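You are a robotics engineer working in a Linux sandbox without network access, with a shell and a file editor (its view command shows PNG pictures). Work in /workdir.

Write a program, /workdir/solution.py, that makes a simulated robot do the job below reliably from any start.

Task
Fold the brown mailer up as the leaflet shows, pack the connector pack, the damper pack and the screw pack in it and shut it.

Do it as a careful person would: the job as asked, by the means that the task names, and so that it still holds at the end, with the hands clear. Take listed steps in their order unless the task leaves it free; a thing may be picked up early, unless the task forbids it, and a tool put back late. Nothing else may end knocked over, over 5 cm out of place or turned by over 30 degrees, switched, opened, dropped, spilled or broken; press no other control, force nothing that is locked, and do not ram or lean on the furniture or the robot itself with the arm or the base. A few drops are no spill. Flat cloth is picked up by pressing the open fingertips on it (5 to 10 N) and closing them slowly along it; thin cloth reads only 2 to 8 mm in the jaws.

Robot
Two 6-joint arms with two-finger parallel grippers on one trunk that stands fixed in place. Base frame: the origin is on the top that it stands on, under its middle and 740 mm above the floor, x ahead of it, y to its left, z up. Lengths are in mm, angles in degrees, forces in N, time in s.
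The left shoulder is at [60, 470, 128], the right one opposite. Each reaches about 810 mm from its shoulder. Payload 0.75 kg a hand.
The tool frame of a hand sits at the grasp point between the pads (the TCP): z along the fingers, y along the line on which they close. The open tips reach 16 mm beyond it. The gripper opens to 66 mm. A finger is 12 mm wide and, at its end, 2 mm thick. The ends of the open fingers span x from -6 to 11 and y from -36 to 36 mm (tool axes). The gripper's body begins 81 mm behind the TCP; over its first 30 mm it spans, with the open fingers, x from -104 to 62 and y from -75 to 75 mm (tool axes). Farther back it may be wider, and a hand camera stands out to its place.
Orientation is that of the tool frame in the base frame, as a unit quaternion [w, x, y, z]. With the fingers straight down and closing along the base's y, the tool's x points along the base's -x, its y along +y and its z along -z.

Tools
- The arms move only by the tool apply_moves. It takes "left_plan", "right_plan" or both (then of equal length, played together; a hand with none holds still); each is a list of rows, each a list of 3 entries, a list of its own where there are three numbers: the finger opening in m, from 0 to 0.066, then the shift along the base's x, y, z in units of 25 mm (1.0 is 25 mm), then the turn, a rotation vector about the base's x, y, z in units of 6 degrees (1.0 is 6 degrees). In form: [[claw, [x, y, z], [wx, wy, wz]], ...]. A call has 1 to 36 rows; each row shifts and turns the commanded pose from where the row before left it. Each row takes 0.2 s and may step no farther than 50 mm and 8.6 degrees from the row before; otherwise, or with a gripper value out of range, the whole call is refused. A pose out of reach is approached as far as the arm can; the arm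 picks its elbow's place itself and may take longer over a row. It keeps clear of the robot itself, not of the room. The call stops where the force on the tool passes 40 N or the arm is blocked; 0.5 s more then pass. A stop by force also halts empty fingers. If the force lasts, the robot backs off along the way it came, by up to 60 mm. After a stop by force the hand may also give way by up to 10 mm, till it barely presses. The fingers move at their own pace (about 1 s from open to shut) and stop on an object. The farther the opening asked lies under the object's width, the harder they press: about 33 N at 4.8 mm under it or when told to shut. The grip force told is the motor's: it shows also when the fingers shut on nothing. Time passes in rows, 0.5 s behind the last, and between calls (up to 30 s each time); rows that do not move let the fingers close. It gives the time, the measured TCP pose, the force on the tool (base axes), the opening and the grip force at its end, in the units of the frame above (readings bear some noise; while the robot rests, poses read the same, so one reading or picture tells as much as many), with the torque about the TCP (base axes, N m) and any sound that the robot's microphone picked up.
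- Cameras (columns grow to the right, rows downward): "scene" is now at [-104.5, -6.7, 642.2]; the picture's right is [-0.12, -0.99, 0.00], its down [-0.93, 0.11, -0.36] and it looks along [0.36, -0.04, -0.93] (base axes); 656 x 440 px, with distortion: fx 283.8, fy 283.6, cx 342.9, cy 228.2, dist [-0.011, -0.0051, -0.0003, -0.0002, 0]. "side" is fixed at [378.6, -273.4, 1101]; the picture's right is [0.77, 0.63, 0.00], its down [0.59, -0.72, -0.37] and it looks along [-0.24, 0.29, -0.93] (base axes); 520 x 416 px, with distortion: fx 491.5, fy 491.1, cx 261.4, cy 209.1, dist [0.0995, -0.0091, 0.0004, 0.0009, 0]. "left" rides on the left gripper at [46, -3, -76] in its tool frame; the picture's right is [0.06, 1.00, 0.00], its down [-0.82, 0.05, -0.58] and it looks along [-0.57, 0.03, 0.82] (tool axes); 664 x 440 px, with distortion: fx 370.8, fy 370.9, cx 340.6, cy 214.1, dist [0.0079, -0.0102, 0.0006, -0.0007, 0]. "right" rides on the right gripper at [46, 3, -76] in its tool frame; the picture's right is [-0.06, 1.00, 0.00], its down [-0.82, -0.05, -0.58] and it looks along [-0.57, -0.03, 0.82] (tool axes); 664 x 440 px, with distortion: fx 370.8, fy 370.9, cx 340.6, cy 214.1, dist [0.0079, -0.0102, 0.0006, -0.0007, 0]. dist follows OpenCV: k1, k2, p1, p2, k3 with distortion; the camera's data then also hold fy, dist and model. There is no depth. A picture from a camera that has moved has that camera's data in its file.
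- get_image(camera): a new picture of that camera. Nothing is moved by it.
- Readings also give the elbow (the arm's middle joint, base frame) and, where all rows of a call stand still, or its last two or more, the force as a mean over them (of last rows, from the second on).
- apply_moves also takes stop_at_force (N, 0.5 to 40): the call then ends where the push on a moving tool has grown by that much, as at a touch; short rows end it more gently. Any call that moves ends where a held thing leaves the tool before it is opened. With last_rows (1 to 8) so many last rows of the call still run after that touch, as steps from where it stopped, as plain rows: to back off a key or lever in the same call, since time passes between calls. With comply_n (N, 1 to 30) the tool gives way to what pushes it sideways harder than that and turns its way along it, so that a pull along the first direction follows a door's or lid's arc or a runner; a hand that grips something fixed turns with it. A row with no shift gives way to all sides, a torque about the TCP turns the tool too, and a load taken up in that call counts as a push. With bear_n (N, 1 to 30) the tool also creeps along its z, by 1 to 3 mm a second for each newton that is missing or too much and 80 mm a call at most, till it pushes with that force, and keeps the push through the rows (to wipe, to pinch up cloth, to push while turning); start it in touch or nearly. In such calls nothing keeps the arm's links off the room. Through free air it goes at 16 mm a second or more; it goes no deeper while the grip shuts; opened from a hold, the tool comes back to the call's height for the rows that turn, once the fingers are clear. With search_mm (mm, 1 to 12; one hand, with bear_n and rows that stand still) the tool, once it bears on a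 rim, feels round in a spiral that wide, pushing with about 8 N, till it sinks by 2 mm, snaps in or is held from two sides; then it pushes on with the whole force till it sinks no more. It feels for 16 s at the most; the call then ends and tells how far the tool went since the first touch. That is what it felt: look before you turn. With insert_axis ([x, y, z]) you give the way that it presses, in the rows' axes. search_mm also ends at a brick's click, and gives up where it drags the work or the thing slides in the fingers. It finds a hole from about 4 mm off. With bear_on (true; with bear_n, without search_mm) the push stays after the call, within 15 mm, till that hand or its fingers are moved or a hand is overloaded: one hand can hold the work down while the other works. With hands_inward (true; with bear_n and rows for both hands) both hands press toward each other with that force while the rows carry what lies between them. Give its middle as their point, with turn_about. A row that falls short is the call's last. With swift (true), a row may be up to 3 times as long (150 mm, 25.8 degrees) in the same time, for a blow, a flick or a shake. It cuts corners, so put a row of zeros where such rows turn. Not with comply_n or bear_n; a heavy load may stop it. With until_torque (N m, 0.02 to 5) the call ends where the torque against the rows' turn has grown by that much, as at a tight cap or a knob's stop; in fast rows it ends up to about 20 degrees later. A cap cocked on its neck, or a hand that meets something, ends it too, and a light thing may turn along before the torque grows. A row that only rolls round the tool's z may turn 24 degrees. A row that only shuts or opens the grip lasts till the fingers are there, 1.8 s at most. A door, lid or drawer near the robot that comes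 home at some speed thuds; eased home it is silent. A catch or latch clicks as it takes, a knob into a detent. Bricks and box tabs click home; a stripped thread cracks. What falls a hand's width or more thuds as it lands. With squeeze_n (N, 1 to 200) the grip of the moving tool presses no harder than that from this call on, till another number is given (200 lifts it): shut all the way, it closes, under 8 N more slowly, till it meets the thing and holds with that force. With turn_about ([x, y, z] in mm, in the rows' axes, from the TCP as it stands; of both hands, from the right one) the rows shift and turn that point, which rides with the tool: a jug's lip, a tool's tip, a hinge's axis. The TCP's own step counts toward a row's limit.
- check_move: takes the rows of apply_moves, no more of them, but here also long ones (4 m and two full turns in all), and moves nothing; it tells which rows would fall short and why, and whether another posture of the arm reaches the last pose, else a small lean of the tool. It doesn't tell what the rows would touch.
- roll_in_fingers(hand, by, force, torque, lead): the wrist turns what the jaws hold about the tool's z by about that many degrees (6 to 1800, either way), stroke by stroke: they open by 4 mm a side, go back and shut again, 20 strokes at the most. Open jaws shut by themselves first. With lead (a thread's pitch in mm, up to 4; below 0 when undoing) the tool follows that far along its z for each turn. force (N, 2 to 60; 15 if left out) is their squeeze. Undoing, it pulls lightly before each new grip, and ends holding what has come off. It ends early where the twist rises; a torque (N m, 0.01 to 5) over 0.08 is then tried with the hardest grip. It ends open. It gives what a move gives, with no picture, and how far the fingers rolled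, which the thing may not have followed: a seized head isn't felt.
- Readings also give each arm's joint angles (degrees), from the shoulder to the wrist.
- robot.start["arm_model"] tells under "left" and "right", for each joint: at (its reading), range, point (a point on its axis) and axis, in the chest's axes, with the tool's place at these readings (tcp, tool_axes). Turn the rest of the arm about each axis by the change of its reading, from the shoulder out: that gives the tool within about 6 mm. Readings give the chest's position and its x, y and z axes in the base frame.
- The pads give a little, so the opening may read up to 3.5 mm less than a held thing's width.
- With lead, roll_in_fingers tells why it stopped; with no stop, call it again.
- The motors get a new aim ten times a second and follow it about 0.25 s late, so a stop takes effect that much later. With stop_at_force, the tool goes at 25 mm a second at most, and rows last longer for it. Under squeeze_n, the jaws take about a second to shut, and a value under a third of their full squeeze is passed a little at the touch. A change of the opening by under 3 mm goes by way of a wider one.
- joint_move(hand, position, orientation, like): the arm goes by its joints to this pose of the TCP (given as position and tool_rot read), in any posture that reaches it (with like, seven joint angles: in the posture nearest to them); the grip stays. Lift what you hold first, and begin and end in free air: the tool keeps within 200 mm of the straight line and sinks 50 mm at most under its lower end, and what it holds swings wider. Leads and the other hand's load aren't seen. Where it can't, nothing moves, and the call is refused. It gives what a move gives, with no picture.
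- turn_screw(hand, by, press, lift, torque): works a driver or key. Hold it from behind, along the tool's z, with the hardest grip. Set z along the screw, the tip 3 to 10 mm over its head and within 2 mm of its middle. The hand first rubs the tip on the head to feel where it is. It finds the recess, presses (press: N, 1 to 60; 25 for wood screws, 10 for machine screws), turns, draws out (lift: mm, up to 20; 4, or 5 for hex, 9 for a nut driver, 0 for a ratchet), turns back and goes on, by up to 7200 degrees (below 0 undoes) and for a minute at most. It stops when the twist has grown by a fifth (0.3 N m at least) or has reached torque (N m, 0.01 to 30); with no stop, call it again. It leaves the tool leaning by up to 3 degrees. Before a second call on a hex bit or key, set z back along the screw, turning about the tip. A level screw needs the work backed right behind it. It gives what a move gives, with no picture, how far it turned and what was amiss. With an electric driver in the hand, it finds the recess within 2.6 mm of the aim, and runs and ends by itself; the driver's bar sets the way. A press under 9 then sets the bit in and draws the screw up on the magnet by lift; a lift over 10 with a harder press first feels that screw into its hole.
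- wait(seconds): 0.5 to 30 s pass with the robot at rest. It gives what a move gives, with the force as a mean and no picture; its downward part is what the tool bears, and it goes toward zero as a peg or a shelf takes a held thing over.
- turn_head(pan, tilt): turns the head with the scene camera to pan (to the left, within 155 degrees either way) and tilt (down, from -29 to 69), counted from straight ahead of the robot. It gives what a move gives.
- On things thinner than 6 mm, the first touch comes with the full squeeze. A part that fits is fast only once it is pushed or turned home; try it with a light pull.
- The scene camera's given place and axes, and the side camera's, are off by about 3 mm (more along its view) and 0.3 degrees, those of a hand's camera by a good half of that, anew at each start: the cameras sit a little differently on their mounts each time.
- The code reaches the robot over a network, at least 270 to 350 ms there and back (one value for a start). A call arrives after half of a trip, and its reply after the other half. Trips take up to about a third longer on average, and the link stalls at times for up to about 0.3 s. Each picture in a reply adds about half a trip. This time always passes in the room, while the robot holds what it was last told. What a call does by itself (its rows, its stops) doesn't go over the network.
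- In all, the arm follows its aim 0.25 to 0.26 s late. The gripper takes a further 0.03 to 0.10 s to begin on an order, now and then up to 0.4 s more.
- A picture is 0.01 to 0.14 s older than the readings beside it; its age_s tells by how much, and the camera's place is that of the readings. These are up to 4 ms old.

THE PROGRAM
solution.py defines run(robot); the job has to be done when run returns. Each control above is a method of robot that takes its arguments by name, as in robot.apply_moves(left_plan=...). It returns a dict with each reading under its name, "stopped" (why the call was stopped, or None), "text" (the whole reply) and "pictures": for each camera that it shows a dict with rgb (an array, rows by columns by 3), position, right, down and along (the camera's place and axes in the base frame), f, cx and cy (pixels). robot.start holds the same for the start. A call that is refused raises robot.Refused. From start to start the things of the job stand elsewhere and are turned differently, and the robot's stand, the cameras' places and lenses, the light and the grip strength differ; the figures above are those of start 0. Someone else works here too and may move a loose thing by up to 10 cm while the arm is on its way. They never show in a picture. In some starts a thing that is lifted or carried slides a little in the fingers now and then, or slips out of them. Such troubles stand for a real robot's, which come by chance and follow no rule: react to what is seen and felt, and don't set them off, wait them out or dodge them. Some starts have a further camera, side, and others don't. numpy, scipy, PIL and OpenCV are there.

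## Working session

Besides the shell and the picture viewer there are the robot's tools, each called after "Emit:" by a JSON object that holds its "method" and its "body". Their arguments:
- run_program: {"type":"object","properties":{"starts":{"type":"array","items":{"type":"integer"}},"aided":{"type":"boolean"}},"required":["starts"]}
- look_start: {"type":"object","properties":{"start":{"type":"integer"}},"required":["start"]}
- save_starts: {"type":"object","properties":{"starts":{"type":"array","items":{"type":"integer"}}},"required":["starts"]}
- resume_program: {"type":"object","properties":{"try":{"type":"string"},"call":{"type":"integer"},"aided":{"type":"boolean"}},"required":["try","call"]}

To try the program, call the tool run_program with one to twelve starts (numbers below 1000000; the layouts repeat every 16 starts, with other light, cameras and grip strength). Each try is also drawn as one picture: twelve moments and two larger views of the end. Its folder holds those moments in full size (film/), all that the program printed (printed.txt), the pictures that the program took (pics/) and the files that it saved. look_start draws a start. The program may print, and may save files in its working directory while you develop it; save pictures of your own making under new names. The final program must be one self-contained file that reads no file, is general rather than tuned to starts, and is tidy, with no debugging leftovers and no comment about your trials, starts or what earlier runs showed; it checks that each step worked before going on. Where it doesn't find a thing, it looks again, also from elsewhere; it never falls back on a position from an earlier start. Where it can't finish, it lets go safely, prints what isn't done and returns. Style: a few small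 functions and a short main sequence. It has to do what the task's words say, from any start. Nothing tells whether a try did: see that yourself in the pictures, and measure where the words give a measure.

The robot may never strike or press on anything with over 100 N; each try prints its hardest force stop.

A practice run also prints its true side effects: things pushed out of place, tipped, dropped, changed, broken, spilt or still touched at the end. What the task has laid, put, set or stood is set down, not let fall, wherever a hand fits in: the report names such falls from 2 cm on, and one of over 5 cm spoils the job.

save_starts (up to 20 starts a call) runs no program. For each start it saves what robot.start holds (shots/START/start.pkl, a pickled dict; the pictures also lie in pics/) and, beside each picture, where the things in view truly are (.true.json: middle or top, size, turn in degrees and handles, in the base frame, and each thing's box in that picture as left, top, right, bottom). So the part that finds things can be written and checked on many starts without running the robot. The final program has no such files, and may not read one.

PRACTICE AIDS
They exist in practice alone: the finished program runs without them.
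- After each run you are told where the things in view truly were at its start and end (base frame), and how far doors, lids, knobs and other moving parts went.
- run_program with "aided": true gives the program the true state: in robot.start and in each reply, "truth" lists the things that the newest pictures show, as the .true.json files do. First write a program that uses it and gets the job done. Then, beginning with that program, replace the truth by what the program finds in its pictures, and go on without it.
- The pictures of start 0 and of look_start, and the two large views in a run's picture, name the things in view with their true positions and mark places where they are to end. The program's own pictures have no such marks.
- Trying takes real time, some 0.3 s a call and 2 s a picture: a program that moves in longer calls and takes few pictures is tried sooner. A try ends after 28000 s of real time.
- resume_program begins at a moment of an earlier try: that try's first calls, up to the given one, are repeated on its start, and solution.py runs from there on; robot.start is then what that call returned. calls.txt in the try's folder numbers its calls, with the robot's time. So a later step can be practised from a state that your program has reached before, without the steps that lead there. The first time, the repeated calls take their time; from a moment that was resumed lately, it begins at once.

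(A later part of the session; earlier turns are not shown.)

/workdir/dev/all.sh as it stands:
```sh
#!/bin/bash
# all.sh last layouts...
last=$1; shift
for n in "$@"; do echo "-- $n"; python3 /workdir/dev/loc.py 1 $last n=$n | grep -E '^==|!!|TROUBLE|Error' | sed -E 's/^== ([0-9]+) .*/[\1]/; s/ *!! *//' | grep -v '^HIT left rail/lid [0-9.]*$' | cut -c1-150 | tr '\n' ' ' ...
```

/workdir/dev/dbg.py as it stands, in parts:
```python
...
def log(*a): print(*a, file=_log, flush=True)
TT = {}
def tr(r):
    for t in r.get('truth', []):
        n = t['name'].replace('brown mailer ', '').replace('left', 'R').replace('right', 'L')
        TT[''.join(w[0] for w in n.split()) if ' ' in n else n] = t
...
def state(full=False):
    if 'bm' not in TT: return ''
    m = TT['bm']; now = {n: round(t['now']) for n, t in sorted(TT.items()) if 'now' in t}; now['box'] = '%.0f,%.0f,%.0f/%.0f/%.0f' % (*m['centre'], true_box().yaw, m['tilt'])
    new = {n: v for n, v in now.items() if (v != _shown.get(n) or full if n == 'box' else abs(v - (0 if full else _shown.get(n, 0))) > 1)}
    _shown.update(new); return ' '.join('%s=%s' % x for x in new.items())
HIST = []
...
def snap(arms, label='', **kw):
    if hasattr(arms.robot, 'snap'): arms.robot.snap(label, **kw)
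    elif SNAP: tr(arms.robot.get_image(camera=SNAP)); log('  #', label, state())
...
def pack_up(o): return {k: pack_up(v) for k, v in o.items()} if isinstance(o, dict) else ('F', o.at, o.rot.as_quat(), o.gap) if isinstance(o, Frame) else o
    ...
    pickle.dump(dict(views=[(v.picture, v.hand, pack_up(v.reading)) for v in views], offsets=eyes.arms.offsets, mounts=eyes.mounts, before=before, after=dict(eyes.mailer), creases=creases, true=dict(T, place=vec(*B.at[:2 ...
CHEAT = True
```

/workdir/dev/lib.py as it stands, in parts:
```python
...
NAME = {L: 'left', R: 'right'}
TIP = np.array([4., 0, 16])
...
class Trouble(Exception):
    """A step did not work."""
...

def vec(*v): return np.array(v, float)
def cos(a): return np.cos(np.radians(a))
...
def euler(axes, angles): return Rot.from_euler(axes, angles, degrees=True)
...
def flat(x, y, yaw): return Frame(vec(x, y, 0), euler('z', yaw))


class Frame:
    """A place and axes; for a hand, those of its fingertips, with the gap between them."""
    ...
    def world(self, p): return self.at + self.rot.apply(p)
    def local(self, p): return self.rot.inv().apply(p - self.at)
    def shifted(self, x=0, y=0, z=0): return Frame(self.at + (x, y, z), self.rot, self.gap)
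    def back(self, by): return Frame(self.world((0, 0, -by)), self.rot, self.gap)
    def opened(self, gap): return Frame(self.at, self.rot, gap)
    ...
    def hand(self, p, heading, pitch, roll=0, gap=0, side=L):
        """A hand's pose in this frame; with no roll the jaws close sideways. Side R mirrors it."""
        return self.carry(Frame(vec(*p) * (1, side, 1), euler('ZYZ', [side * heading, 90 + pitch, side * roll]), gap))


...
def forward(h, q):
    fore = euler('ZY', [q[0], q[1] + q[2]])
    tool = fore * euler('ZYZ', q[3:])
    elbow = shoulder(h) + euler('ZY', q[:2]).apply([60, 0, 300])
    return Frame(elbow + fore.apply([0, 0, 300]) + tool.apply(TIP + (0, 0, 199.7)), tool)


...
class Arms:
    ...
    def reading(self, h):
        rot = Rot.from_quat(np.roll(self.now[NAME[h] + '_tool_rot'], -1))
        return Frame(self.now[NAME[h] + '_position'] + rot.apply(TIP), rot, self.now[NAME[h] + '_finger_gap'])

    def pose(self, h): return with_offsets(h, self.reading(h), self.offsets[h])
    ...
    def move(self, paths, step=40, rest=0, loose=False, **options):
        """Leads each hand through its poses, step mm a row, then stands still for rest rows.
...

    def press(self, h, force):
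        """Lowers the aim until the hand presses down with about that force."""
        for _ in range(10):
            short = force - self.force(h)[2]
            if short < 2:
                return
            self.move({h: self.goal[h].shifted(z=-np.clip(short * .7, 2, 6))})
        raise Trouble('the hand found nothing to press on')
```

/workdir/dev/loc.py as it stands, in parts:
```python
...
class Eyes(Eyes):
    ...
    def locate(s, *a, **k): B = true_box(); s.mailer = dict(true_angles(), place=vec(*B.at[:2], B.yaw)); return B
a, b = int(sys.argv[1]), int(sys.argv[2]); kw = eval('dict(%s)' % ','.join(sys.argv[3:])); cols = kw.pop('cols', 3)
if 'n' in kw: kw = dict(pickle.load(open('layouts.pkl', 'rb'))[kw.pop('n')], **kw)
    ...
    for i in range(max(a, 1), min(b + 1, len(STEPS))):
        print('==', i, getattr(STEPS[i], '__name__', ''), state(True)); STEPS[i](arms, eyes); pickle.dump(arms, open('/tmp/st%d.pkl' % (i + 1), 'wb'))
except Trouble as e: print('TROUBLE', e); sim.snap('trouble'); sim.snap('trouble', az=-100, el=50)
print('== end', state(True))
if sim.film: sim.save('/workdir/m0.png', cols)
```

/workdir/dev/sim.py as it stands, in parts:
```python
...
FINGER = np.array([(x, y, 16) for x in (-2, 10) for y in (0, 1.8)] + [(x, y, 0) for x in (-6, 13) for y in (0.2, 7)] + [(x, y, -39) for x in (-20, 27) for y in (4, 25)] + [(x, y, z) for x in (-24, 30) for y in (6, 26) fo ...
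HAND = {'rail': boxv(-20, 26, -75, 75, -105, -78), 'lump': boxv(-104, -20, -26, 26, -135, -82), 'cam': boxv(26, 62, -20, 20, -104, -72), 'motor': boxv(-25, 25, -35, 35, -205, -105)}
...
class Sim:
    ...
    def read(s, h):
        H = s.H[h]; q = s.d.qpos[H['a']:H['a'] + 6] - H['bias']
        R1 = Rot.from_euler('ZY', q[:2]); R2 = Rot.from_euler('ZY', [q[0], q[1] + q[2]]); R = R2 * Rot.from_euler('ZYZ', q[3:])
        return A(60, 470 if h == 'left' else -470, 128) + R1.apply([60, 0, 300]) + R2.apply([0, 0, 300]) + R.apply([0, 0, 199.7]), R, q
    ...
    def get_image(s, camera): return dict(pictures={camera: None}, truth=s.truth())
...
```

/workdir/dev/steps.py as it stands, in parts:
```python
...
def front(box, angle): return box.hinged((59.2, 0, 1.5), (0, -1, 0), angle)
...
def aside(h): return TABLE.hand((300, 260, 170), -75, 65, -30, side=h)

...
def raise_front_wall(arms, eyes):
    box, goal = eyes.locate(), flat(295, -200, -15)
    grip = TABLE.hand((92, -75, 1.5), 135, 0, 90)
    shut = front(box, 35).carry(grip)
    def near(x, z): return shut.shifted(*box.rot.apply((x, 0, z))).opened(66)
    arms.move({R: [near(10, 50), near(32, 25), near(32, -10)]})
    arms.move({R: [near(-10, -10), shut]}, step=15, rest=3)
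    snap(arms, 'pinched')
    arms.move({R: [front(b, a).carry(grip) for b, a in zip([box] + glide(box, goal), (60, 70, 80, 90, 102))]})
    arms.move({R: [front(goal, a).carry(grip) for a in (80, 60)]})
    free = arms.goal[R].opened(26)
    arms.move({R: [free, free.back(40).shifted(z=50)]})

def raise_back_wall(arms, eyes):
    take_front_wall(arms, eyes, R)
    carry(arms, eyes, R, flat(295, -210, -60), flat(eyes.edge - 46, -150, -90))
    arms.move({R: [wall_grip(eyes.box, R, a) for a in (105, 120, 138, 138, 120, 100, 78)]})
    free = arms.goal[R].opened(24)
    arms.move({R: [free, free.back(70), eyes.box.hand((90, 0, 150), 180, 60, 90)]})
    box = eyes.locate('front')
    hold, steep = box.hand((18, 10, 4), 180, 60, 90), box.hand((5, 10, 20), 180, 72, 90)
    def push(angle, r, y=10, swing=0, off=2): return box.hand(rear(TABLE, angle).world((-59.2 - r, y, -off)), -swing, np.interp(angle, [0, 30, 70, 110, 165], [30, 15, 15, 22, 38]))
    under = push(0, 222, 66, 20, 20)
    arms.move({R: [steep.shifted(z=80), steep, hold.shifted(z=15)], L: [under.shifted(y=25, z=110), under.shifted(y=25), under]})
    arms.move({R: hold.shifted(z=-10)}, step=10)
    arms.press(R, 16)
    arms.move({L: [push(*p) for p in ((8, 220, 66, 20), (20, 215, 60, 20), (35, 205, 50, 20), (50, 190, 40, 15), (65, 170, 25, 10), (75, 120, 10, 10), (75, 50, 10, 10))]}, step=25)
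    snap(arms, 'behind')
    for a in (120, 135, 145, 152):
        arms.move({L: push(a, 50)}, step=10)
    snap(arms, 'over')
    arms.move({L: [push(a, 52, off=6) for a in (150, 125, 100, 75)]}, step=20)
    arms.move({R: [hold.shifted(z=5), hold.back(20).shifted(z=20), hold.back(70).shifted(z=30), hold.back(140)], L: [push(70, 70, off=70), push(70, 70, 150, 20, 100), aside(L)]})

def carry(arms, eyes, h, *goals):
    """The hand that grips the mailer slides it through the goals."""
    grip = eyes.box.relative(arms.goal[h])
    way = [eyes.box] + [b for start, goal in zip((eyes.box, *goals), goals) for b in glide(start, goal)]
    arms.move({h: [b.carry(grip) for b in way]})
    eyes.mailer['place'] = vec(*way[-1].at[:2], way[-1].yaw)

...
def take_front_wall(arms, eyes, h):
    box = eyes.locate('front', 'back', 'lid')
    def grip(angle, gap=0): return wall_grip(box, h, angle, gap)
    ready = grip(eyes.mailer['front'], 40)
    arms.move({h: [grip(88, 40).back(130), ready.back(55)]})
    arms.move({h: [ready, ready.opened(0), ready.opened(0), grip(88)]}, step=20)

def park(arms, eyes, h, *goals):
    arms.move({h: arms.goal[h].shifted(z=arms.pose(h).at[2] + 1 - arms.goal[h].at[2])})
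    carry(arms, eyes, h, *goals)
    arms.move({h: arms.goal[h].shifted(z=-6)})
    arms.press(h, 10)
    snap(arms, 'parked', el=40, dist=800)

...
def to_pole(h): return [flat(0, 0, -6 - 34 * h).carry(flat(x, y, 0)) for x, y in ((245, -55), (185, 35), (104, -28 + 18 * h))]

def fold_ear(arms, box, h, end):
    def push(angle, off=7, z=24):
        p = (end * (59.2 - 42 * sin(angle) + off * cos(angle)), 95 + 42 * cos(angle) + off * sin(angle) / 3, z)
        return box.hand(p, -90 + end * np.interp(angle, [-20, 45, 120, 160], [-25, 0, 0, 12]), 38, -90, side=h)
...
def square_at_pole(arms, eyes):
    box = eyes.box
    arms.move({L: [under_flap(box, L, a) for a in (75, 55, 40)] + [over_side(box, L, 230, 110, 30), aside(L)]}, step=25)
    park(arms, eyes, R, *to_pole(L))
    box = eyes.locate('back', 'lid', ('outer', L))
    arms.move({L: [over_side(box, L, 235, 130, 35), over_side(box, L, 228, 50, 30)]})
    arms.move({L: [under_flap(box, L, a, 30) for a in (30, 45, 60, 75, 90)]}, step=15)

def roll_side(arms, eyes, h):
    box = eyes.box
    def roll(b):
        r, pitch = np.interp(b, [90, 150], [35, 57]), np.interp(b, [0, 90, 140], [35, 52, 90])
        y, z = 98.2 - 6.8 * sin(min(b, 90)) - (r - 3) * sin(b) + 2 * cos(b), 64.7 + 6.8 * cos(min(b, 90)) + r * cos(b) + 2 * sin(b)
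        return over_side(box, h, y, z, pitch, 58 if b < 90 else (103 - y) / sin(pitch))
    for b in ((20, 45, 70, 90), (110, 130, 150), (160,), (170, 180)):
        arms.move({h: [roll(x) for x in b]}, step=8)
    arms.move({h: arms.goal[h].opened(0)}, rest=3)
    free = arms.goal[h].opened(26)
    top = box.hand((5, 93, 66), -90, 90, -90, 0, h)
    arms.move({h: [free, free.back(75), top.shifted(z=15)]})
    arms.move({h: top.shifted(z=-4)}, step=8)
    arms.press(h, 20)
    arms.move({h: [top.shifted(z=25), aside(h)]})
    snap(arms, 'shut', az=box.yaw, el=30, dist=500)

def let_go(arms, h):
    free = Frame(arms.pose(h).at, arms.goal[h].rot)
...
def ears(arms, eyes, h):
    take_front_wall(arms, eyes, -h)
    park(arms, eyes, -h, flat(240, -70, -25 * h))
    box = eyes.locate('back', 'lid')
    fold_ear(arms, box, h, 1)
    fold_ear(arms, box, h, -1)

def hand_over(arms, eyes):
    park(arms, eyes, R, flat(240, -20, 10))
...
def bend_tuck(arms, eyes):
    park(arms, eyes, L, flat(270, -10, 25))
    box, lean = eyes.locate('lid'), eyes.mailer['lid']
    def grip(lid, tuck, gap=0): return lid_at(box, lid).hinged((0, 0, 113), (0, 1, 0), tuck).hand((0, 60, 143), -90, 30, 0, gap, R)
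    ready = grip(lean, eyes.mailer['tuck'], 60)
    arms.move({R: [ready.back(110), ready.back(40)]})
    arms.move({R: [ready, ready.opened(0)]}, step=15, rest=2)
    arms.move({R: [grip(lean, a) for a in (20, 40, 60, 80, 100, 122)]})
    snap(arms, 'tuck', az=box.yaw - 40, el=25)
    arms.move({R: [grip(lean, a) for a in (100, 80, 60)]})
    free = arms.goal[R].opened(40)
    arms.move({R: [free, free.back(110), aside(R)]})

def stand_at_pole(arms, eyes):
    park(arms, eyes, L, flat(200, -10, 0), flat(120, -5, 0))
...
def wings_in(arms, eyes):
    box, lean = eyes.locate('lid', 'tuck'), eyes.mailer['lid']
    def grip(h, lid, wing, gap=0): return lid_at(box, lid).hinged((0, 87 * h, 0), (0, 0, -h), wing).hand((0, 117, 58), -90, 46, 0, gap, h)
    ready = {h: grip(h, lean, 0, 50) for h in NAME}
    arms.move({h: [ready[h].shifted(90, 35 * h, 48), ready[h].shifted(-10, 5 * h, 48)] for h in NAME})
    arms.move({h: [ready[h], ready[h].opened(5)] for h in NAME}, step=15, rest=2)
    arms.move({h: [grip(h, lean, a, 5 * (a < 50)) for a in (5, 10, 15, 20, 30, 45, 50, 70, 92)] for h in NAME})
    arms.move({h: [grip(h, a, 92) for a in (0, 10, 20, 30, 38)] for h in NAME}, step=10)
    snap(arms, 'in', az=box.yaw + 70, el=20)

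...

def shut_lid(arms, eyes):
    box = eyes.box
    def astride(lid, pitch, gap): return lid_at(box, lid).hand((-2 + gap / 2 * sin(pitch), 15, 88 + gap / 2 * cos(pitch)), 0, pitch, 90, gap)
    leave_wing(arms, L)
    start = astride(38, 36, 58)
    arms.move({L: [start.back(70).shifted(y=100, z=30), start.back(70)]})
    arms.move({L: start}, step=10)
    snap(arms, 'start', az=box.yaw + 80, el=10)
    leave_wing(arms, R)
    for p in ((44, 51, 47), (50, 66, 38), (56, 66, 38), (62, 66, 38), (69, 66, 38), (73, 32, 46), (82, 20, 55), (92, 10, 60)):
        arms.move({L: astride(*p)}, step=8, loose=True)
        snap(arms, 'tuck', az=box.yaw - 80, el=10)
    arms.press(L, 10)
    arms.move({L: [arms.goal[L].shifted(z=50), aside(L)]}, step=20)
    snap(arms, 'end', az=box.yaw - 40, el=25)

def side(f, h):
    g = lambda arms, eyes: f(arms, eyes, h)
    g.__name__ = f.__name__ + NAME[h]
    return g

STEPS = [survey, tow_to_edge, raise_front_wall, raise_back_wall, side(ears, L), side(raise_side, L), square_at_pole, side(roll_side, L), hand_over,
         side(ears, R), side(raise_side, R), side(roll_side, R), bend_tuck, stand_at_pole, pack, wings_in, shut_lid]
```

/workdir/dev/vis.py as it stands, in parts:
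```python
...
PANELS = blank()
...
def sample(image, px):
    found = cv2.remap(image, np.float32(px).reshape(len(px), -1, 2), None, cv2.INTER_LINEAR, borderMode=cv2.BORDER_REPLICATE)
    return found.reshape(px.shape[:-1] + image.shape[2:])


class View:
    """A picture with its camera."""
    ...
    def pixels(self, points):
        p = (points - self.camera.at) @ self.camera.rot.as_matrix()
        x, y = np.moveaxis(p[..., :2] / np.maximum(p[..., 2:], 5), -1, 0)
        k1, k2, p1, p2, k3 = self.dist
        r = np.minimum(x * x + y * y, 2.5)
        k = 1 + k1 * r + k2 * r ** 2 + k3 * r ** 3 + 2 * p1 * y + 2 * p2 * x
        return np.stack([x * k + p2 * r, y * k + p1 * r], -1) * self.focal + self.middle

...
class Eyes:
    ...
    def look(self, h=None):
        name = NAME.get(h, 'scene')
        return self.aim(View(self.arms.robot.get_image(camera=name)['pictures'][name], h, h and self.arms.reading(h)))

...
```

View /workdir/m0.png

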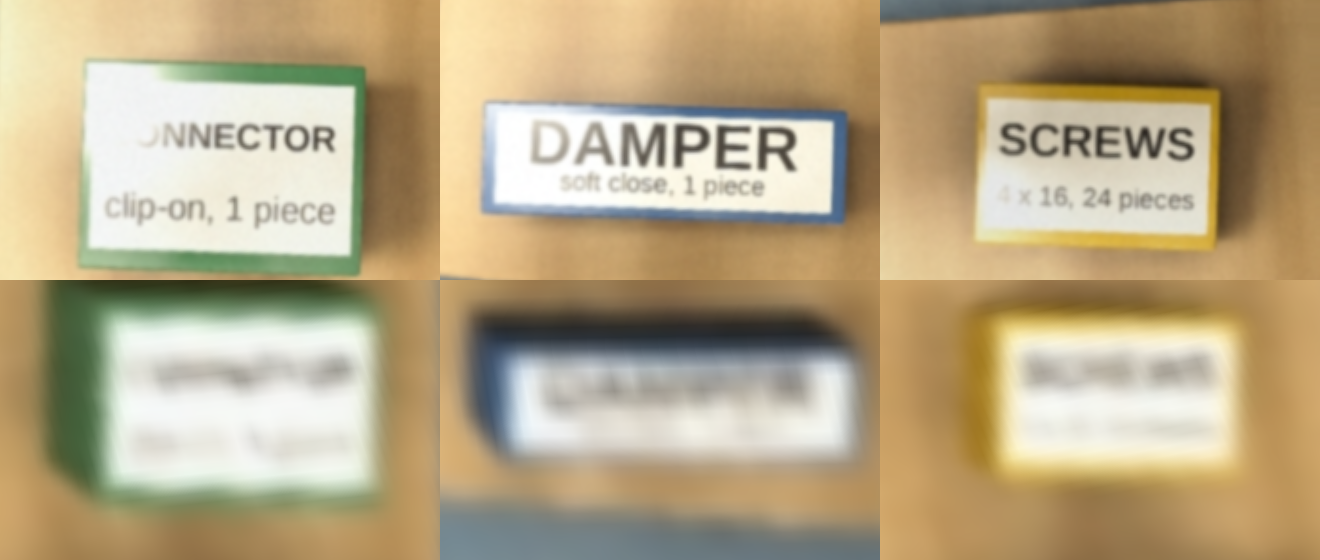

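```bash
cd /workdir/dev; cat > /tmp/p1.py <<'EOF'
import sys, os, json, glob, time; os.chdir('/workdir/dev')
exec(''.join(open(n + '.py').read() for n in ('lib', 'dbg', 'vis', 'steps')))
def load(f):
    j = json.load(open(f[:-4] + '.json')); j['rgb'] = cv2.imread(f)[..., ::-1]; return View(j)
PK = {'connector': (70, 52, 32, (70, 130, 80)), 'damper': (90, 28, 22, (70, 105, 155)), 'screw': (60, 40, 20, (200, 160, 40))}
W = float(sys.argv[1]); M = int(sys.argv[2]); BL = float(sys.argv[3])
def tints(rgb):
    c = rgb / (rgb.sum(2, keepdims=True) + 30)
    c -= c.mean(2, keepdims=True)
    return np.float32(np.dstack([c, W * np.linalg.norm(c, axis=2)]))
def find(view, name, around, far):
    length, width, height, colour = PK[name]
    drawing = np.full((width, length, 3), colour, np.float32); drawing[width // 10:-(width // 10), 3:-3] = (220, 215, 200)
    drawing = cv2.GaussianBlur(cv2.copyMakeBorder(drawing, M, M, M, M, cv2.BORDER_CONSTANT, value=(190, 150, 100)), (0, 0), BL)
    y, x = np.mgrid[-far:far, -far:far] + .5
    top = tints(sample(view.rgb, view.pixels(around + np.dstack([x, y, 0 * x + height]))))
    best = []; allm = 0
    for yaw in range(-180, 0, 3):
        turned = cv2.warpAffine(top, cv2.getRotationMatrix2D((far - .5, far - .5), yaw, 1), x.shape)
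        m = cv2.matchTemplate(turned, tints(drawing), cv2.TM_CCOEFF_NORMED)
        for _ in range(2):
            _, score, _, (i, j) = cv2.minMaxLoc(m); cv2.circle(m, (i, j), 30, 0, -1)
            best.append((score, *(around + euler('z', yaw).apply((i + M + length / 2 - far, j + M + width / 2 - far, 0)))[:2], yaw))
    b = max(best); return b, max(c[0] for c in best if np.hypot(c[1] - b[1], c[2] - b[2]) > 30)
for i in list(range(0, 16, 1)) + ['199', '212', '225']:
    T = {}
    for f in glob.glob('/workdir/shots/%d/pics/*true.json' % (i if isinstance(i, int) else 6)):
        j = json.load(open(f)); j = j if isinstance(j, list) else j.get('things', j)
        for t in j: T[t['name']] = t
    v = load('/workdir/shots/%d/pics/000_scene.png' % i if isinstance(i, int) else '../runs/030_start6/pics/%s_left.png' % i); out = []
    for n in PK:
        b, second = find(v, n, vec(140, 280, 12), 190); t = T[n + ' pack']
        out.append('%.2f/%.2f (%3.0f %3.0f %3.0f)' % (b[0], second, b[1] - t['centre'][0], b[2] - t['centre'][1], (b[3] - t['yaw'] + 90) % 180 - 90))
    print(i, *out)
EOF
time (python3 /tmp/p1.py 1 4 1 > /tmp/a.txt & python3 /tmp/p1.py 0 0 1 > /tmp/b.txt; wait); paste /tmp/a.txt /tmp/b.txt
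```

```text
0 0.71/0.48 ( -3  -3  -1) 0.45/0.41 ( -9  -5  -3) 0.76/0.54 ( -3  -1  -2)	0 0.69/0.33 ( -3  -3  -1) 0.64/0.62 ( -6 -68  87) 0.94/0.60 ( -1  -0   1)
1 0.74/0.46 ( -2   1  -2) 0.43/0.42 ( -7  -3  -1) 0.80/0.58 ( -1   4   0)	1 0.74/0.34 ( -2   0  -2) 0.62/0.62 (-23 -66  86) 0.94/0.61 ( -0   3   0)
2 0.74/0.48 (  1  -1   2) 0.37/0.35 (  4   1   0) 0.77/0.52 (  1  -0  -2)	2 0.70/0.32 (  1  -1   2) 0.66/0.63 (  2 -64  87) 0.94/0.68 (  3   1   1)
3 0.76/0.48 (  0  -4   0) 0.38/0.34 (  2  -3   1) 0.80/0.52 (  0  -3  -1)	3 0.76/0.29 (  0  -4   0) 0.66/0.64 ( -8 -68  88) 0.94/0.69 (  1  -3  -1)
4 0.75/0.47 (  1  -9  -2) 0.45/0.43 ( -5 -12  -1) 0.80/0.55 (  2  -7   0)	4 0.70/0.34 (  1  -9   1) 0.65/0.62 (-12 -75  86) 0.95/0.61 (  3  -7   0)
5 0.77/0.47 ( -2  -1  -1) 0.54/0.44 ( -6  -3  -3) 0.80/0.61 ( -1   1   1)	5 0.69/0.35 ( -2  -1  -1) 0.63/0.62 (-24 -66  87) 0.94/0.64 (  0  -1   1)
6 0.77/0.49 ( -5   5   0) 0.60/0.40 ( -8   2  -2) 0.78/0.66 ( -5   7  -1)	6 0.64/0.33 ( -5   4   0) 0.64/0.61 (-37  22  -5) 0.94/0.75 ( -5   6  -1)
7 0.77/0.45 (  3   1   1) 0.40/0.38 (-145  83  83) 0.83/0.54 (  5   3   0)	7 0.79/0.33 (  3   0   1) 0.65/0.63 (-17 -64  86) 0.95/0.75 (  5   2   0)
8 0.74/0.48 (  0  -1  -2) 0.47/0.42 (-144  91  86) 0.78/0.56 (  0   2   0)	8 0.72/0.34 ( -0  -2   1) 0.63/0.63 (-32  17  -4) 0.94/0.66 (  1   0   0)
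9 0.76/0.46 ( -3   5   0) 0.43/0.43 ( -7   4  -2) 0.81/0.60 ( -3   7  -1)	9 0.79/0.35 ( -3   4   0) 0.64/0.64 (-35  24  -5) 0.95/0.63 ( -3   5  -1)
10 0.77/0.48 ( -3  -3  -2) 0.48/0.39 ( -6  -4  -4) 0.78/0.57 ( -2  -0   0)	10 0.65/0.32 ( -3  -4  -2) 0.65/0.63 (-25 -66  86) 0.95/0.66 ( -1  -1   0)
11 0.73/0.48 (  3   3   1) 0.49/0.48 (  0   0  -1) 0.79/0.62 (  3   5   0)	11 0.72/0.34 (  3   2   1) 0.64/0.63 (-31  18  -4) 0.94/0.69 (  4   3   0)
12 0.72/0.47 ( -4   3   2) 0.39/0.37 (-87  44  87) 0.75/0.50 ( -4   4   1)	12 0.72/0.27 ( -4   3  -1) 0.65/0.60 ( 11 -58  87) 0.94/0.60 ( -4   5   1)
13 0.75/0.47 ( -3   1   0) 0.48/0.47 (-124 -140  88) 0.79/0.52 ( -3   1   2)	13 0.79/0.32 ( -4   1   0) 0.67/0.60 ( -2 -64  88) 0.95/0.76 ( -3   2  -1)
14 0.71/0.49 ( -4   0   1) 0.42/0.42 (-92 -148  83) 0.73/0.57 ( -3   2   3)	14 0.68/0.31 ( -5   1   1) 0.64/0.61 (  8 -60  86) 0.93/0.61 ( -3   3   0)
15 0.73/0.50 ( -5   1   1) 0.55/0.49 (-13  -1  -1) 0.73/0.56 ( -4   3   0)	15 0.60/0.32 ( -5   1   1) 0.61/0.60 (-16 -64  89) 0.94/0.60 ( -4   3   0)
199 0.87/0.40 (  7  -0  -3) 0.54/0.52 (-25 103  -2) 0.77/0.64 (  7   3  -1)	199 0.73/0.34 (  7  -0  -3) 0.63/0.58 (-54 -45  85) 0.83/0.70 (  6   2  -1)
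212 0.58/0.51 (-82  11 -87) 0.90/0.54 (  5   1  -2) 0.73/0.68 (161 -33   8)	212 0.35/0.31 ( 85  74   3) 0.77/0.63 (  6   1  -2) 0.76/0.76 (-75 -131 -82)
225 0.45/0.38 (-41  86   0) 0.55/0.55 (-37  27  88) 0.86/0.66 (  6  -2  -1)	225 0.26/0.24 ( 41  73   9) 0.67/0.64 (-106 -175 -86) 0.86/0.68 (  6  -2  -1)
real	2m29.735s
user	4m19.764s
sys	0m27.309s
```

```bash
cd /workdir/dev; cat > packs.py <<'EOF'


PACKS = {'connector': (70, 52, 32), 'damper': (90, 28, 22), 'screw': (60, 40, 20)}
HUES = {'connector': (-.3, .8, -.5), 'damper': (-.7, 0, .7), 'screw': (.6, .2, -.8)}


def find_pack(view, name, around, far):
    """Where a pack lies within far mm of a point on its floor: a white label of its size, framed in its colour."""
    length, width, height = PACKS[name]
    y, x = np.mgrid[-far:far, -far:far]
    top = sample(view.rgb, view.pixels(around + np.dstack([x, y, 0 * x + height])))
    white, hue = 2 * top.min(2) - top.max(2), top / (top.sum(2, keepdims=True) + 30)
    found = []
    for level in range(20, 220, 8):
        for blob in cv2.findContours(np.uint8(white > level), cv2.RETR_LIST, cv2.CHAIN_APPROX_SIMPLE)[0]:
            (i, j), (a, b), yaw = cv2.minAreaRect(blob)
            a, b, yaw = (a, b, yaw) if a > b else (b, a, yaw + 90)
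            misfit = abs(a - .92 * length) + abs(b - .8 * width) + 50 * (1 - cv2.contourArea(cv2.convexHull(blob)) / (a * b + 1))
            if misfit < 12:
                def patch(margin): return cv2.fillConvexPoly(np.zeros_like(white), np.int32(cv2.boxPoints(((i, j), (a + margin, b + margin), yaw)).round()), 1) > 0
                frame = hue[patch(6) & ~patch(0)].mean(0) - hue[patch(-4)].mean(0)
                if max(HUES, key=lambda n: frame @ HUES[n]) == name:
                    found.append((misfit, i - far, j - far, yaw % 180 - 180))
    note_pack(name, found, around)  # DBG
    return flat(*min(found)[1:]).shifted(*around) if found else None
EOF
cat > /tmp/p1.py <<'EOF'
import sys, os, json, glob, time; os.chdir('/workdir/dev')
exec(''.join(open(n + '.py').read() for n in ('lib', 'dbg', 'vis', 'packs')))
def load(f):
    j = json.load(open(f[:-4] + '.json')); j['rgb'] = cv2.imread(f)[..., ::-1]; return View(j)
def note_pack(n, f, a): global F; F = f
for i in list(range(0, 16, 1)) + '199 201 203 212 214 216 225 227 229'.split():
    T = {}
    for f in glob.glob('/workdir/shots/%d/pics/*true.json' % (i if isinstance(i, int) else 6)):
        j = json.load(open(f)); j = j if isinstance(j, list) else j.get('things', j)
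        for t in j: T[t['name']] = t
    v = load('/workdir/shots/%d/pics/000_scene.png' % i if isinstance(i, int) else '../runs/030_start6/pics/%s_left.png' % i); out = []
    for n in PACKS:
        b = find_pack(v, n, vec(140, 280, 12), 240); t = T[n + ' pack']
        out.append('%4.1f %2d/%d (%3.0f %3.0f %3.0f)' % (min(F)[0], len(F), sum(np.hypot(c[1] - min(F)[1], c[2] - min(F)[2]) > 15 for c in F), *(b.at[:2] - t['centre'][:2]), (b.yaw - t['yaw'] + 90) % 180 - 90) if b else '%23s' % '-')
    print('%3s' % i, *out)
EOF
time python3 /tmp/p1.py
```

```text
  0  1.6 13/0 ( -2  -2  -0)  4.1  6/0 ( -2  -1   0)  1.6 15/1 ( -1  -1  -1)
  1  1.1 14/0 ( -1   2  -0)  2.8  7/0 ( -1   2  -0)  2.1 14/0 ( -1   3   0)
  2  1.0 14/0 (  2  -0   0)  2.3  6/0 (  2   1   0)  2.2 18/0 (  2   0   0)
  3  1.4 16/0 (  1  -3  -0)  1.4  9/0 (  1  -1  -0)  2.9 21/0 (  1  -3  -1)
  4  1.1 15/0 (  2  -8   0)  0.8  8/0 (  1  -8   1)  0.7 14/0 (  3  -6   0)
  5  1.2 15/0 ( -1  -0   1)  1.8  8/0 ( -2   0   0)  2.0 14/0 ( -0  -0   0)
  6  1.4 13/0 ( -4   5  -0)  2.7  4/0 ( -3   6   0)  2.2 20/1 ( -5   6   0)
  7  1.1 17/0 (  4   2  -0)  1.7 12/0 (  5   2  -0)  1.9 18/0 (  5   2  -0)
  8  1.2 14/0 (  1  -0  -0)  1.7  8/0 (  3  -0   0)  2.4 18/0 (  1   0  -0)
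  9  1.3 15/0 ( -3   5   0)  0.9  9/0 ( -2   5   0)  1.8 14/0 ( -3   5  -0)
 10  1.1 17/0 ( -2  -2  -0)  1.4  9/0 ( -0  -1  -0)  1.5 21/0 ( -1  -1  -0)
 11  1.7 15/0 (  4   3   1)  3.0  6/0 (  5   5   1)  2.5 18/0 (  4   4   1)
 12  1.1 14/0 ( -3   4  -0)  3.2  6/0 ( -3   5   0)  1.8 16/1 ( -4   5   1)
 13  1.1 16/0 ( -3   2   0)  1.9  8/0 ( -3   2   1)  2.0 15/0 ( -3   2   1)
 14  1.9 11/0 ( -4   2  -0)  4.8  5/0 ( -3   2  -0)  2.4 15/0 ( -4   2   0)
 15  1.8  8/0 ( -4   2  -0)  4.9  2/0 ( -5   2  -0)  2.5 12/0 ( -4   3  -1)
199                       -                       - 10.2  3/0 (167  -1  10)
201  2.7 13/0 ( 32 -17  -3)                       -                       -
203 10.4  3/0 ( 30 -16  -3)                       -                       -
212                       -                       -                       -
214                       -                       -                       -
216                       -                       -                       -
225                       -                       -  5.4 13/0 (  7  -3  -1)
227                       -                       -  4.2 12/0 (  5  -3  -1)
229                       -                       -  4.5 10/0 (  5  -3  -1)
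real	0m7.872s
user	0m7.514s
sys	0m0.904s
```

```bash
cd /workdir/dev; cat > /tmp/p2.py <<'EOF'
import sys, os, json, glob, time; os.chdir('/workdir/dev')
exec(''.join(open(n + '.py').read() for n in ('lib', 'dbg', 'vis', 'packs')))
def load(f):
    j = json.load(open(f[:-4] + '.json')); j['rgb'] = cv2.imread(f)[..., ::-1]; return View(j)
T = {'199': (130, 284, 44, 84), '203': (157, 270, 44, 84), '212': (209, 277, 34, 89), '216': (209, 277, 34, 89), '225': (52, 291, 32, 79)}
ims = []
for n, (X, Y, Z, yaw) in T.items():
    v = load('../runs/030_start6/pics/%s_left.png' % n); far = 65
    y, x = np.mgrid[-far:far, -far:far]
    top = sample(v.rgb, v.pixels(vec(X, Y, Z) + np.dstack([x, y, 0 * x])))
    white = 2 * top.min(2) - top.max(2); out = []
    for level in range(60, 220, 20):
        bl = cv2.findContours(np.uint8(white > level), cv2.RETR_LIST, cv2.CHAIN_APPROX_SIMPLE)[0]
        if bl: b = max(bl, key=cv2.contourArea); r = cv2.minAreaRect(b); out.append('%d:%.0fx%.0f/%.2f' % (level, max(r[1]), min(r[1]), cv2.contourArea(cv2.convexHull(b)) / (r[1][0] * r[1][1] + 1)))
    print(n, *out); ims.append(np.vstack([top, np.dstack([white] * 3)]))
cv2.imwrite('/workdir/m0.png', cv2.resize(np.uint8(np.clip(np.hstack(ims), 0, 255))[..., ::-1], None, fx=1.6, fy=1.6))
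EOF
python3 /tmp/p2.py
```

```text
199 60:129x100/0.77 80:129x100/0.72 100:129x99/0.71 120:69x48/0.93 140:68x47/0.94 160:67x47/0.94 180:67x46/0.94 200:66x46/0.94
203 60:70x54/0.94 80:69x51/0.95 100:70x48/0.94 120:68x46/0.95 140:68x45/0.89 160:74x21/0.79 180:74x21/0.77 200:18x16/0.84
212 60:129x129/0.79 80:129x129/0.73 100:88x29/0.92 120:88x29/0.91 140:88x27/0.93 160:88x25/0.94 180:87x25/0.94 200:86x24/0.90
216 60:129x129/0.77 80:129x129/0.60 100:112x27/0.93 120:111x26/0.94 140:111x25/0.94 160:55x25/0.57 180:27x24/0.65 200:29x14/0.59
225 60:129x129/0.72 80:129x96/0.56 100:57x34/0.94 120:57x34/0.93 140:57x33/0.93 160:56x21/0.97 180:56x18/0.82 200:47x15/0.58
```

View /workdir/m0.png

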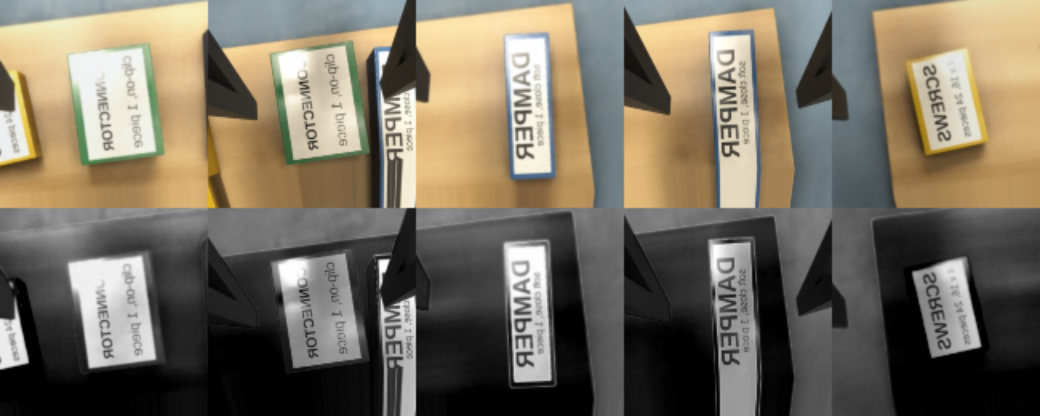

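```bash
cd /workdir/dev; cat >> vis.py <<'EOF'


PACKS = {'connector': (70, 52, 32), 'damper': (90, 28, 22), 'screw': (60, 40, 20)}
HUES = {'connector': (-.6, .8, -.2), 'damper': (-.7, 0, .7), 'screw': (.1, .03, -.13)}


def labels(image, length, width):
    """The white rectangles of about that size in an image, each with its misfit."""
    white = 2 * image.min(2) - image.max(2)
    for level in range(12, 220, 6):
        for blob in cv2.findContours(np.uint8(white > level), cv2.RETR_LIST, cv2.CHAIN_APPROX_SIMPLE)[0]:
            middle, (a, b), yaw = cv2.minAreaRect(blob)
            a, b, yaw = (a, b, yaw) if a > b else (b, a, yaw + 90)
            misfit = abs(a - length) + abs(b - width) + 50 * (1 - cv2.contourArea(cv2.convexHull(blob)) / (a * b + 1))
            if misfit < 14:
                yield misfit, middle, vec(a, b), yaw


def frame_colour(image, middle, size, yaw):
    """The name of the pack whose colour frames this label."""
    def patch(margin):
        corners = np.int32(cv2.boxPoints((middle, tuple(size + margin), yaw)).round())
        return cv2.fillConvexPoly(np.zeros(image.shape[:2], np.uint8), corners, 1) > 0
    frame, label = (c / (c.sum(1, keepdims=True) + 30) for c in (image[patch(5) & ~patch(0)], image[patch(-4)]))
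    return max(HUES, key=lambda name: np.percentile((frame - label.mean(0)) @ HUES[name], 75))


def find_pack(view, name, x, y, far):
    """Where a pack lies within far mm of (x, y), on the board or lower down; None if it is not seen."""
    rows, columns = np.mgrid[-far:far, -far:far]
    found = []
    for floor in (12, 1):
        length, width, height = PACKS[name]
        top = sample(view.rgb, view.pixels(np.dstack([x + columns, y + rows, np.full(rows.shape, floor + height)])))
        found += [(misfit, *middle, yaw % 180 - 180, floor) for misfit, middle, size, yaw in labels(top, .93 * length, .83 * width)
                  if frame_colour(top, middle, size, yaw) == name]
    note_pack(view, name, found, x - far, y - far)  # DBG
    return flat(*min(found)[1:4]).shifted(x - far, y - far, min(found)[4]) if found else None
EOF
rm packs.py; sed -i "s/, 'packs')/)/; s/def note_pack(n, f, a)/def note_pack(v, n, f, *a)/; s/vec(140, 280, 12), 240/140, 200, 300/; s/'%4.1f %2d\/%d (%3.0f %3.0f %3.0f)' % (/'%2d %4.1f %2d\/%d (%3.0f %3.0f %3.0f)' % (b.at[2], /; s/%23s/%26s/" /tmp/p1.py; time python3 /tmp/p1.py
```

```text
  0 12  1.2 41/0 ( -2  -2  -0) 12  2.9 20/0 ( -2  -1  -0) 12  2.0 41/0 ( -1  -1  -1)
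  1 12  1.8 38/0 ( -1   2  -0) 12  2.5 22/0 ( -1   2  -0) 12  2.9 40/0 ( -1   3   0)
  2 12  1.8 42/0 (  2  -0   1) 12  1.9 22/0 (  2   1   0) 12  2.6 50/0 (  2   1   0)
  3 12  1.8 46/1 (  1  -3  -0) 12  1.8 29/0 (  1  -1   0) 12  3.4 56/0 (  1  -3  -1)
  4 12  1.3 42/0 (  3  -8   0)  1  2.0 25/0 (  7  -3   0)  1  1.3 41/0 (  6  -2   0)
  5 12  1.8 43/0 ( -1  -0   0)  1  1.3 25/0 (  3   5   0) 12  2.8 42/0 ( -0  -0  -0)
  6 12  2.6 43/0 ( -4   5  -0) 12  3.6 28/0 ( -3   6   1) 12  2.9 55/0 ( -5   6  -0)
  7 12  2.1 46/0 (  4   2   0) 12  1.5 33/0 (  5   2   1) 12  2.6 52/0 (  5   2   0)
  8 12  1.8 43/0 (  1  -0  -0) 12  2.2 31/0 (  3   0   0) 12  3.0 56/0 (  1   0  -0)
  9 12  1.9 41/0 ( -3   5   0) 12  1.6 28/0 ( -2   6   0) 12  2.7 39/0 ( -3   5  -0)
 10 12  2.0 50/0 ( -2  -2  -0) 12  1.1 31/0 ( -0  -1  -1) 12  2.4 59/0 ( -1  -1  -0)
 11 12  0.7 42/0 (  4   4   1) 12  2.2 26/0 (  5   5   1) 12  2.6 51/0 (  4   4   1)
 12 12  1.7 40/0 ( -3   4  -0) 12  3.1 21/0 ( -3   5   0) 12  1.9 44/0 ( -4   5   1)
 13 12  1.6 45/0 ( -3   2   1) 12  1.8 24/0 ( -3   2   1) 12  2.2 42/0 ( -3   2   1)
 14 12  2.2 35/0 ( -4   2   0) 12  3.4 15/0 ( -3   2  -0) 12  2.6 42/0 ( -4   2  -0)
 15 12  1.5 35/0 ( -4   2   0) 12  3.6 14/0 ( -5   2  -1) 12  2.6 35/0 ( -4   3  -0)
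199 12  6.5 18/0 (  4  -1  -1)  1 11.6  7/0 (188 -209  84) 12 10.8 21/16 (167  -1  10)
201 12  2.0 34/0 ( 32 -17  -2)                          - 12 11.9  1/0 (165  -1   8)
203 12  8.2 11/0 ( 30 -16  -3)                          -                          -
212                          - 12  7.3 12/0 (  5  -1  -2)                          -
214                          - 12  9.2  1/0 (  3  -2  -3)                          -
216                          -                          -                          -
225                          -                          - 12  3.9 32/0 (  7  -3  -1)
227                          -                          - 12  4.1 23/0 (  5  -3  -1)
229                          -                          - 12  3.7 21/0 (  5  -3  -2)
real	0m22.307s
user	0m21.589s
sys	0m2.815s
```

```bash
cd /workdir/dev; python3 - <<'EOF'
s = open('steps.py').read()
def rep(a, b, n=1):
    global s
    assert s.count(a) >= 1, a
    s = s.replace(a, b)
rep("""    snap(arms, 'pinched')
    arms.move({R: [front(b""", """    arms.feel_card(R)
    arms.move({R: [front(b""")
rep("""    arms.move({R: [free, free.back(40).shifted(z=50)]})
""", """    arms.move({R: [free, free.back(40).shifted(z=50)]})
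    eyes.mailer.update(front=52, place=vec(*goal.at[:2], goal.yaw))
""")
rep("""    box = eyes.locate('front')
""", """    eyes.mailer['front'] = 67
    box = eyes.locate('front')
""")
rep("""push(70, 70, 150, 20, 100), aside(L)]})
""", """push(70, 70, 150, 20, 100), aside(L)]})
    eyes.mailer.update(back=67, lid=-15)
""")
rep("""ready.opened(0), grip(88)]}, step=20)
""", """ready.opened(0), grip(88)]}, step=20)
    arms.feel_card(h)
    eyes.mailer['front'] = 88
""")
rep("""    park(arms, eyes, R, *to_pole(L))
""", """    park(arms, eyes, R, *to_pole(L))
    eyes.mailer.update({'back': 89, 'lid': -13, ('outer', L): 43})
""")
rep("""    snap(arms, 'shut', az=box.yaw, el=30, dist=500)
""", """    snap(arms, 'shut', az=box.yaw, el=30, dist=500)
    eyes.mailer.update({(name, h): 90 for name in ('front ear', 'back ear', 'outer', 'top', 'inner')}, back=90, lid=-13)
""")
rep("flat(240, -70, -25 * h))", "flat(240, -85 - 15 * h, -25 * h))")
rep("""    fold_ear(arms, box, h, -1)
""", """    fold_ear(arms, box, h, -1)
    eyes.mailer.update({('front ear', h): 86, ('back ear', h): 82})
""")
rep("""    park(arms, eyes, L, flat(270, -10, 25))
""", """    park(arms, eyes, L, flat(270, -10, 25))
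""")
rep("""    arms.move({R: [ready, ready.opened(0)]}, step=15, rest=2)
""", """    arms.move({R: [ready, ready.opened(0)]}, step=15, rest=2)
    arms.feel_card(R)
""")
rep("""free.back(110), aside(R)]})
""", """free.back(110), aside(R)]})
    eyes.mailer['tuck'] = 59
""")
rep("""    arms.move({h: [grip(h, a, 92) for a in""", """    arms.feel_card(L, R)
    arms.move({h: [grip(h, a, 92) for a in""")
rep("""    snap(arms, 'end', az=box.yaw - 40, el=25)
""", """    eyes.mailer.update(dict.fromkeys(PANELS, 90))
    eyes.locate('lid')
    snap(arms, 'end', az=box.yaw - 40, el=25)
""")
a = s.index('PACKS = '); b = s.index('def shut_lid')
s = s[:a] + '''def pack_grip(name, place, spare): return place.hand((0, 0, PACKS[name][2] - 12), 180, 75, 180, PACKS[name][1] + spare)
def over_pack(name, place, height): return pack_grip(name, place, 40).shifted(*place.rot.apply((25, 0, height))).opened(66)

def pick_pack(arms, eyes, name):
    place = None
    for _ in range(8):
        if not place:
            arms.move({L: aside(L)})
            place, height = find_pack(eyes.look(), name, 140, 200, 300), 90
            expect(place, 'the pack is not to be seen')
            arms.move({L: over_pack(name, place, 140)})
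        arms.move({L: over_pack(name, place, height)}, rest=1)
        guess, place = place, find_pack(eyes.look(L), name, *place.at[:2], 90)
        if place and height < 40 and np.linalg.norm(place.at - guess.at) < 5:
            grip = pack_grip(name, place, 12)
            arms.move({L: [grip.shifted(z=22), grip]}, step=10, stop_at_force=12)
            arms.move({L: grip.opened(0)}, rest=2)
            expect(abs(arms.pose(L).gap - PACKS[name][1]) < 5, 'the fingers missed the pack')
            return
        height = 35
    raise Trouble('the pack was not found')

SLOTS = {'connector': (-51, -8), 'damper': (6, -8), 'screw': (54, 8)}
def pack(arms, eyes, name):
    box, (y, lean) = eyes.locate('lid'), SLOTS[name]
    pick_pack(arms, eyes, name)
    slot = box.carry(Frame(vec(-3, y, 5), euler('x', lean)))
    down, free = pack_grip(name, slot, 0).opened(0), pack_grip(name, slot, 5)
    arms.move({L: [arms.goal[L].shifted(z=85), down.shifted(*box.rot.apply((70, 100 - y, 90))), down.shifted(*box.rot.apply((50, 0, 85))), down.shifted(z=80)]})
    note_held(arms, name)  # DBG
    arms.move({L: down}, step=10)
    arms.move({L: free}, rest=2)
    arms.move({L: [free.shifted(z=70), free.shifted(*box.rot.apply((30, 0, 85))).opened(66)]}, step=20, rest=1)
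    find_pack(eyes.look(L), name, *slot.at[:2], 90)
    arms.move({L: [free.shifted(*box.rot.apply((60, 0, 95))), aside(L)]})

''' + s[b:]
rep("stand_at_pole, pack, wings_in", "stand_at_pole, *[side(pack, n) for n in PACKS], wings_in")
rep("f.__name__ + NAME[h]", "f.__name__ + NAME.get(h, h)")
open('steps.py', 'w').write(s)

s = open('lib.py').read()
rep('''def vec(*v)''', '''def expect(fact, problem):
    if not fact:
        raise Trouble(problem)


def vec(*v)''')
rep('''    def press(self''', '''    def feel_card(self, *hands):
        expect(all(1 < self.reading(h).gap < 5 for h in hands), 'the card is not between the fingers')

    def press(self''')
open('lib.py', 'w').write(s)

s = open('dbg.py').read()
rep("CHEAT = True", '''CHEAT = False
def note_pack(view, name, found, x, y, n=[0]):
    t = TT.get(name[0] + 'p', dict(centre=[0, 0, 0], yaw=0, tilt=0)); n[0] += 1
    pickle.dump(dict(picture=view.picture, camera=pack_up(view.camera), name=name, true=t), open('pk%02d.pkl' % n[0], 'wb'))
    b = min(found, default=None)
    log('  pack', n[0], name, NAME.get(view.hand, 'scene'), 'true %.0f,%.0f,%.0f/%.0f/%.0f' % (*t['centre'], t['yaw'], t['tilt']), b and 'fit %.1f floor %d err %.0f %.0f %.0f' % (b[0], b[4], b[1] + x - t['centre'][0], b[2] + y - t['centre'][1], (b[3] - t['yaw'] + 90) % 180 - 90))
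def note_held(arms, name):
    tr(arms.robot.get_image(camera='left')); t = TT.get(name[0] + 'p')
    if t: log('  held', arms.pose(L).local(vec(*t['centre'])), t['tilt'])''')
open('dbg.py', 'w').write(s)

s = open('loc.py').read()
rep("a, b = int", '''    def look(s, h=None): pass
def find_pack(view, name, *a): t = TT[name[0] + 'p']; return flat(*t['centre'][:2], t['yaw'] % 180 - 180).shifted(z=12)
a, b = int''')
open('loc.py', 'w').write(s)
EOF
./all.sh 18 10 > /tmp/all1.txt 2>&1 & sleep 1; ./all.sh 18 1 > /tmp/all2.txt 2>&1; wait; cat /tmp/all1.txt /tmp/all2.txt
```

```text
-- 10
[1] [2] [3] HIT right rail/lid 2.3 HIT right rail/lid 3.3 HIT right rail/lid 2.7 HIT right rail/lid 1.6, left lump/tuck flap 0.2 HIT left lump/tuck flap 0.1 [4] joints {1: array([-38.7,  65.4,  28.6, -51.1,  95.8,  11. ])} left row 7 out of reach: far TROUBLE a pose was out of reach == end bw=56 fw=88 lid=-25 box=241,-99,1/-25/0 
-- 1
[1] [2] [3] HIT right rail/lid 3.7 HIT right rail/lid 3.1 HIT right rail/lid 2.6 HIT right rail/lid 1.6, left lump/tuck flap 0.5 HIT left lump/tuck flap 0.2 [4] joints {1: array([-38.7,  65.9,  27.6, -51.1,  96.1,  10.7])} left row 7 out of reach: far TROUBLE a pose was out of reach == end bw=56 fw=87 lid=-25 box=242,-99,1/-25/0 
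```

```bash
cd /workdir/dev; sed -i 's/flat(240, -85 - 15 \* h, -25 \* h))/flat(240, -115, -10) if h == L else flat(240, -70, 25))/' steps.py
python3 - <<'EOF'
s = open('loc.py').read()
s = s.replace("state(True)); STEPS[i]", "state(True)); HIST.append(('step', i)); STEPS[i]").replace("print('== end'", "pickle.dump(HIST, open('/tmp/hist.pkl', 'wb')); print('== end'")
open('loc.py', 'w').write(s)
EOF
cat > clear.py <<'EOF'
"""least distance of the left hand and forearm from the packs and the board of any layout, per step"""
import sys, os, json, glob; os.chdir('/workdir/dev'); sys.path.insert(0, '.')
exec(''.join(open(n + '.py').read() for n in ('lib', 'dbg')))
from sim import HAND, FINGER
P = np.vstack([np.stack(np.meshgrid(*np.linspace(v.min(0), v.max(0), 5).T), -1).reshape(-1, 3) for v in HAND.values()] + [FINGER, FINGER * (1, -1, 1)]) - TIP
things = []
for i in range(16):
    T = {}
    for f in glob.glob('/workdir/shots/%d/pics/*true.json' % i):
        j = json.load(open(f)); T.update({t['name']: t for t in (j if isinstance(j, list) else j.get('things', j))})
    things += [(i, n, flat(*t['centre'][:2], t['yaw']).shifted(z=t['centre'][2]), vec(*t['size']) / 2) for n, t in T.items() if 'pack' in n or 'board' in n]
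best = {}
for e in pickle.load(open('/tmp/hist.pkl', 'rb')):
    if e[0] == 'step': step = e[1]
    if e[0] == 'row' and e[1] == L:
        W = forward(L, e[2]).world(P)
        best[step] = min([best.get(step, (999,))] + [(round(np.linalg.norm(np.maximum(abs(F.local(W)) - s, 0), axis=1).min()), i, n) for i, n, F, s in things])
print(best)
EOF
./all.sh 18 10 > /tmp/all1.txt 2>&1 & sleep 1; ./all.sh 18 1 > /tmp/all2.txt 2>&1; wait; cat /tmp/all1.txt /tmp/all2.txt; python3 clear.py
```

```text
-- 10
[1] [2] [3] HIT right rail/lid 2.3 HIT right rail/lid 3.3 HIT right rail/lid 2.7 HIT right rail/lid 1.6, left lump/tuck flap 0.2 HIT left lump/tuck flap 0.1 [4] joints {1: array([-75.3,  11.5, 134.9, 179.3,  19.8,  90.4])} left row 3 out of reach: limit [-75.3  -3.3 134.5 175.8   4.2  94. ] TROUBLE a pose was out of reach == end Lfe=87 bw=56 fw=88 lid=-25 box=241,-114,1/-10/0 
-- 1
[1] [2] [3] HIT right rail/lid 3.7 HIT right rail/lid 3.1 HIT right rail/lid 2.6 HIT right rail/lid 1.6, left lump/tuck flap 0.5 HIT left lump/tuck flap 0.2 [4] joints {1: array([-75.3,  11.5, 134.9, 179.3,  19.8,  90.4])} left row 3 out of reach: limit [-75.3  -3.3 134.5 175.8   4.2  94. ] TROUBLE a pose was out of reach == end Lfe=87 bw=55 fw=88 lid=-24 box=241,-114,1/-10/0 
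{1: (134, 15, 'damper pack'), 3: (0, 15, 'parts board'), 4: (16, 2, 'connector pack')}
```

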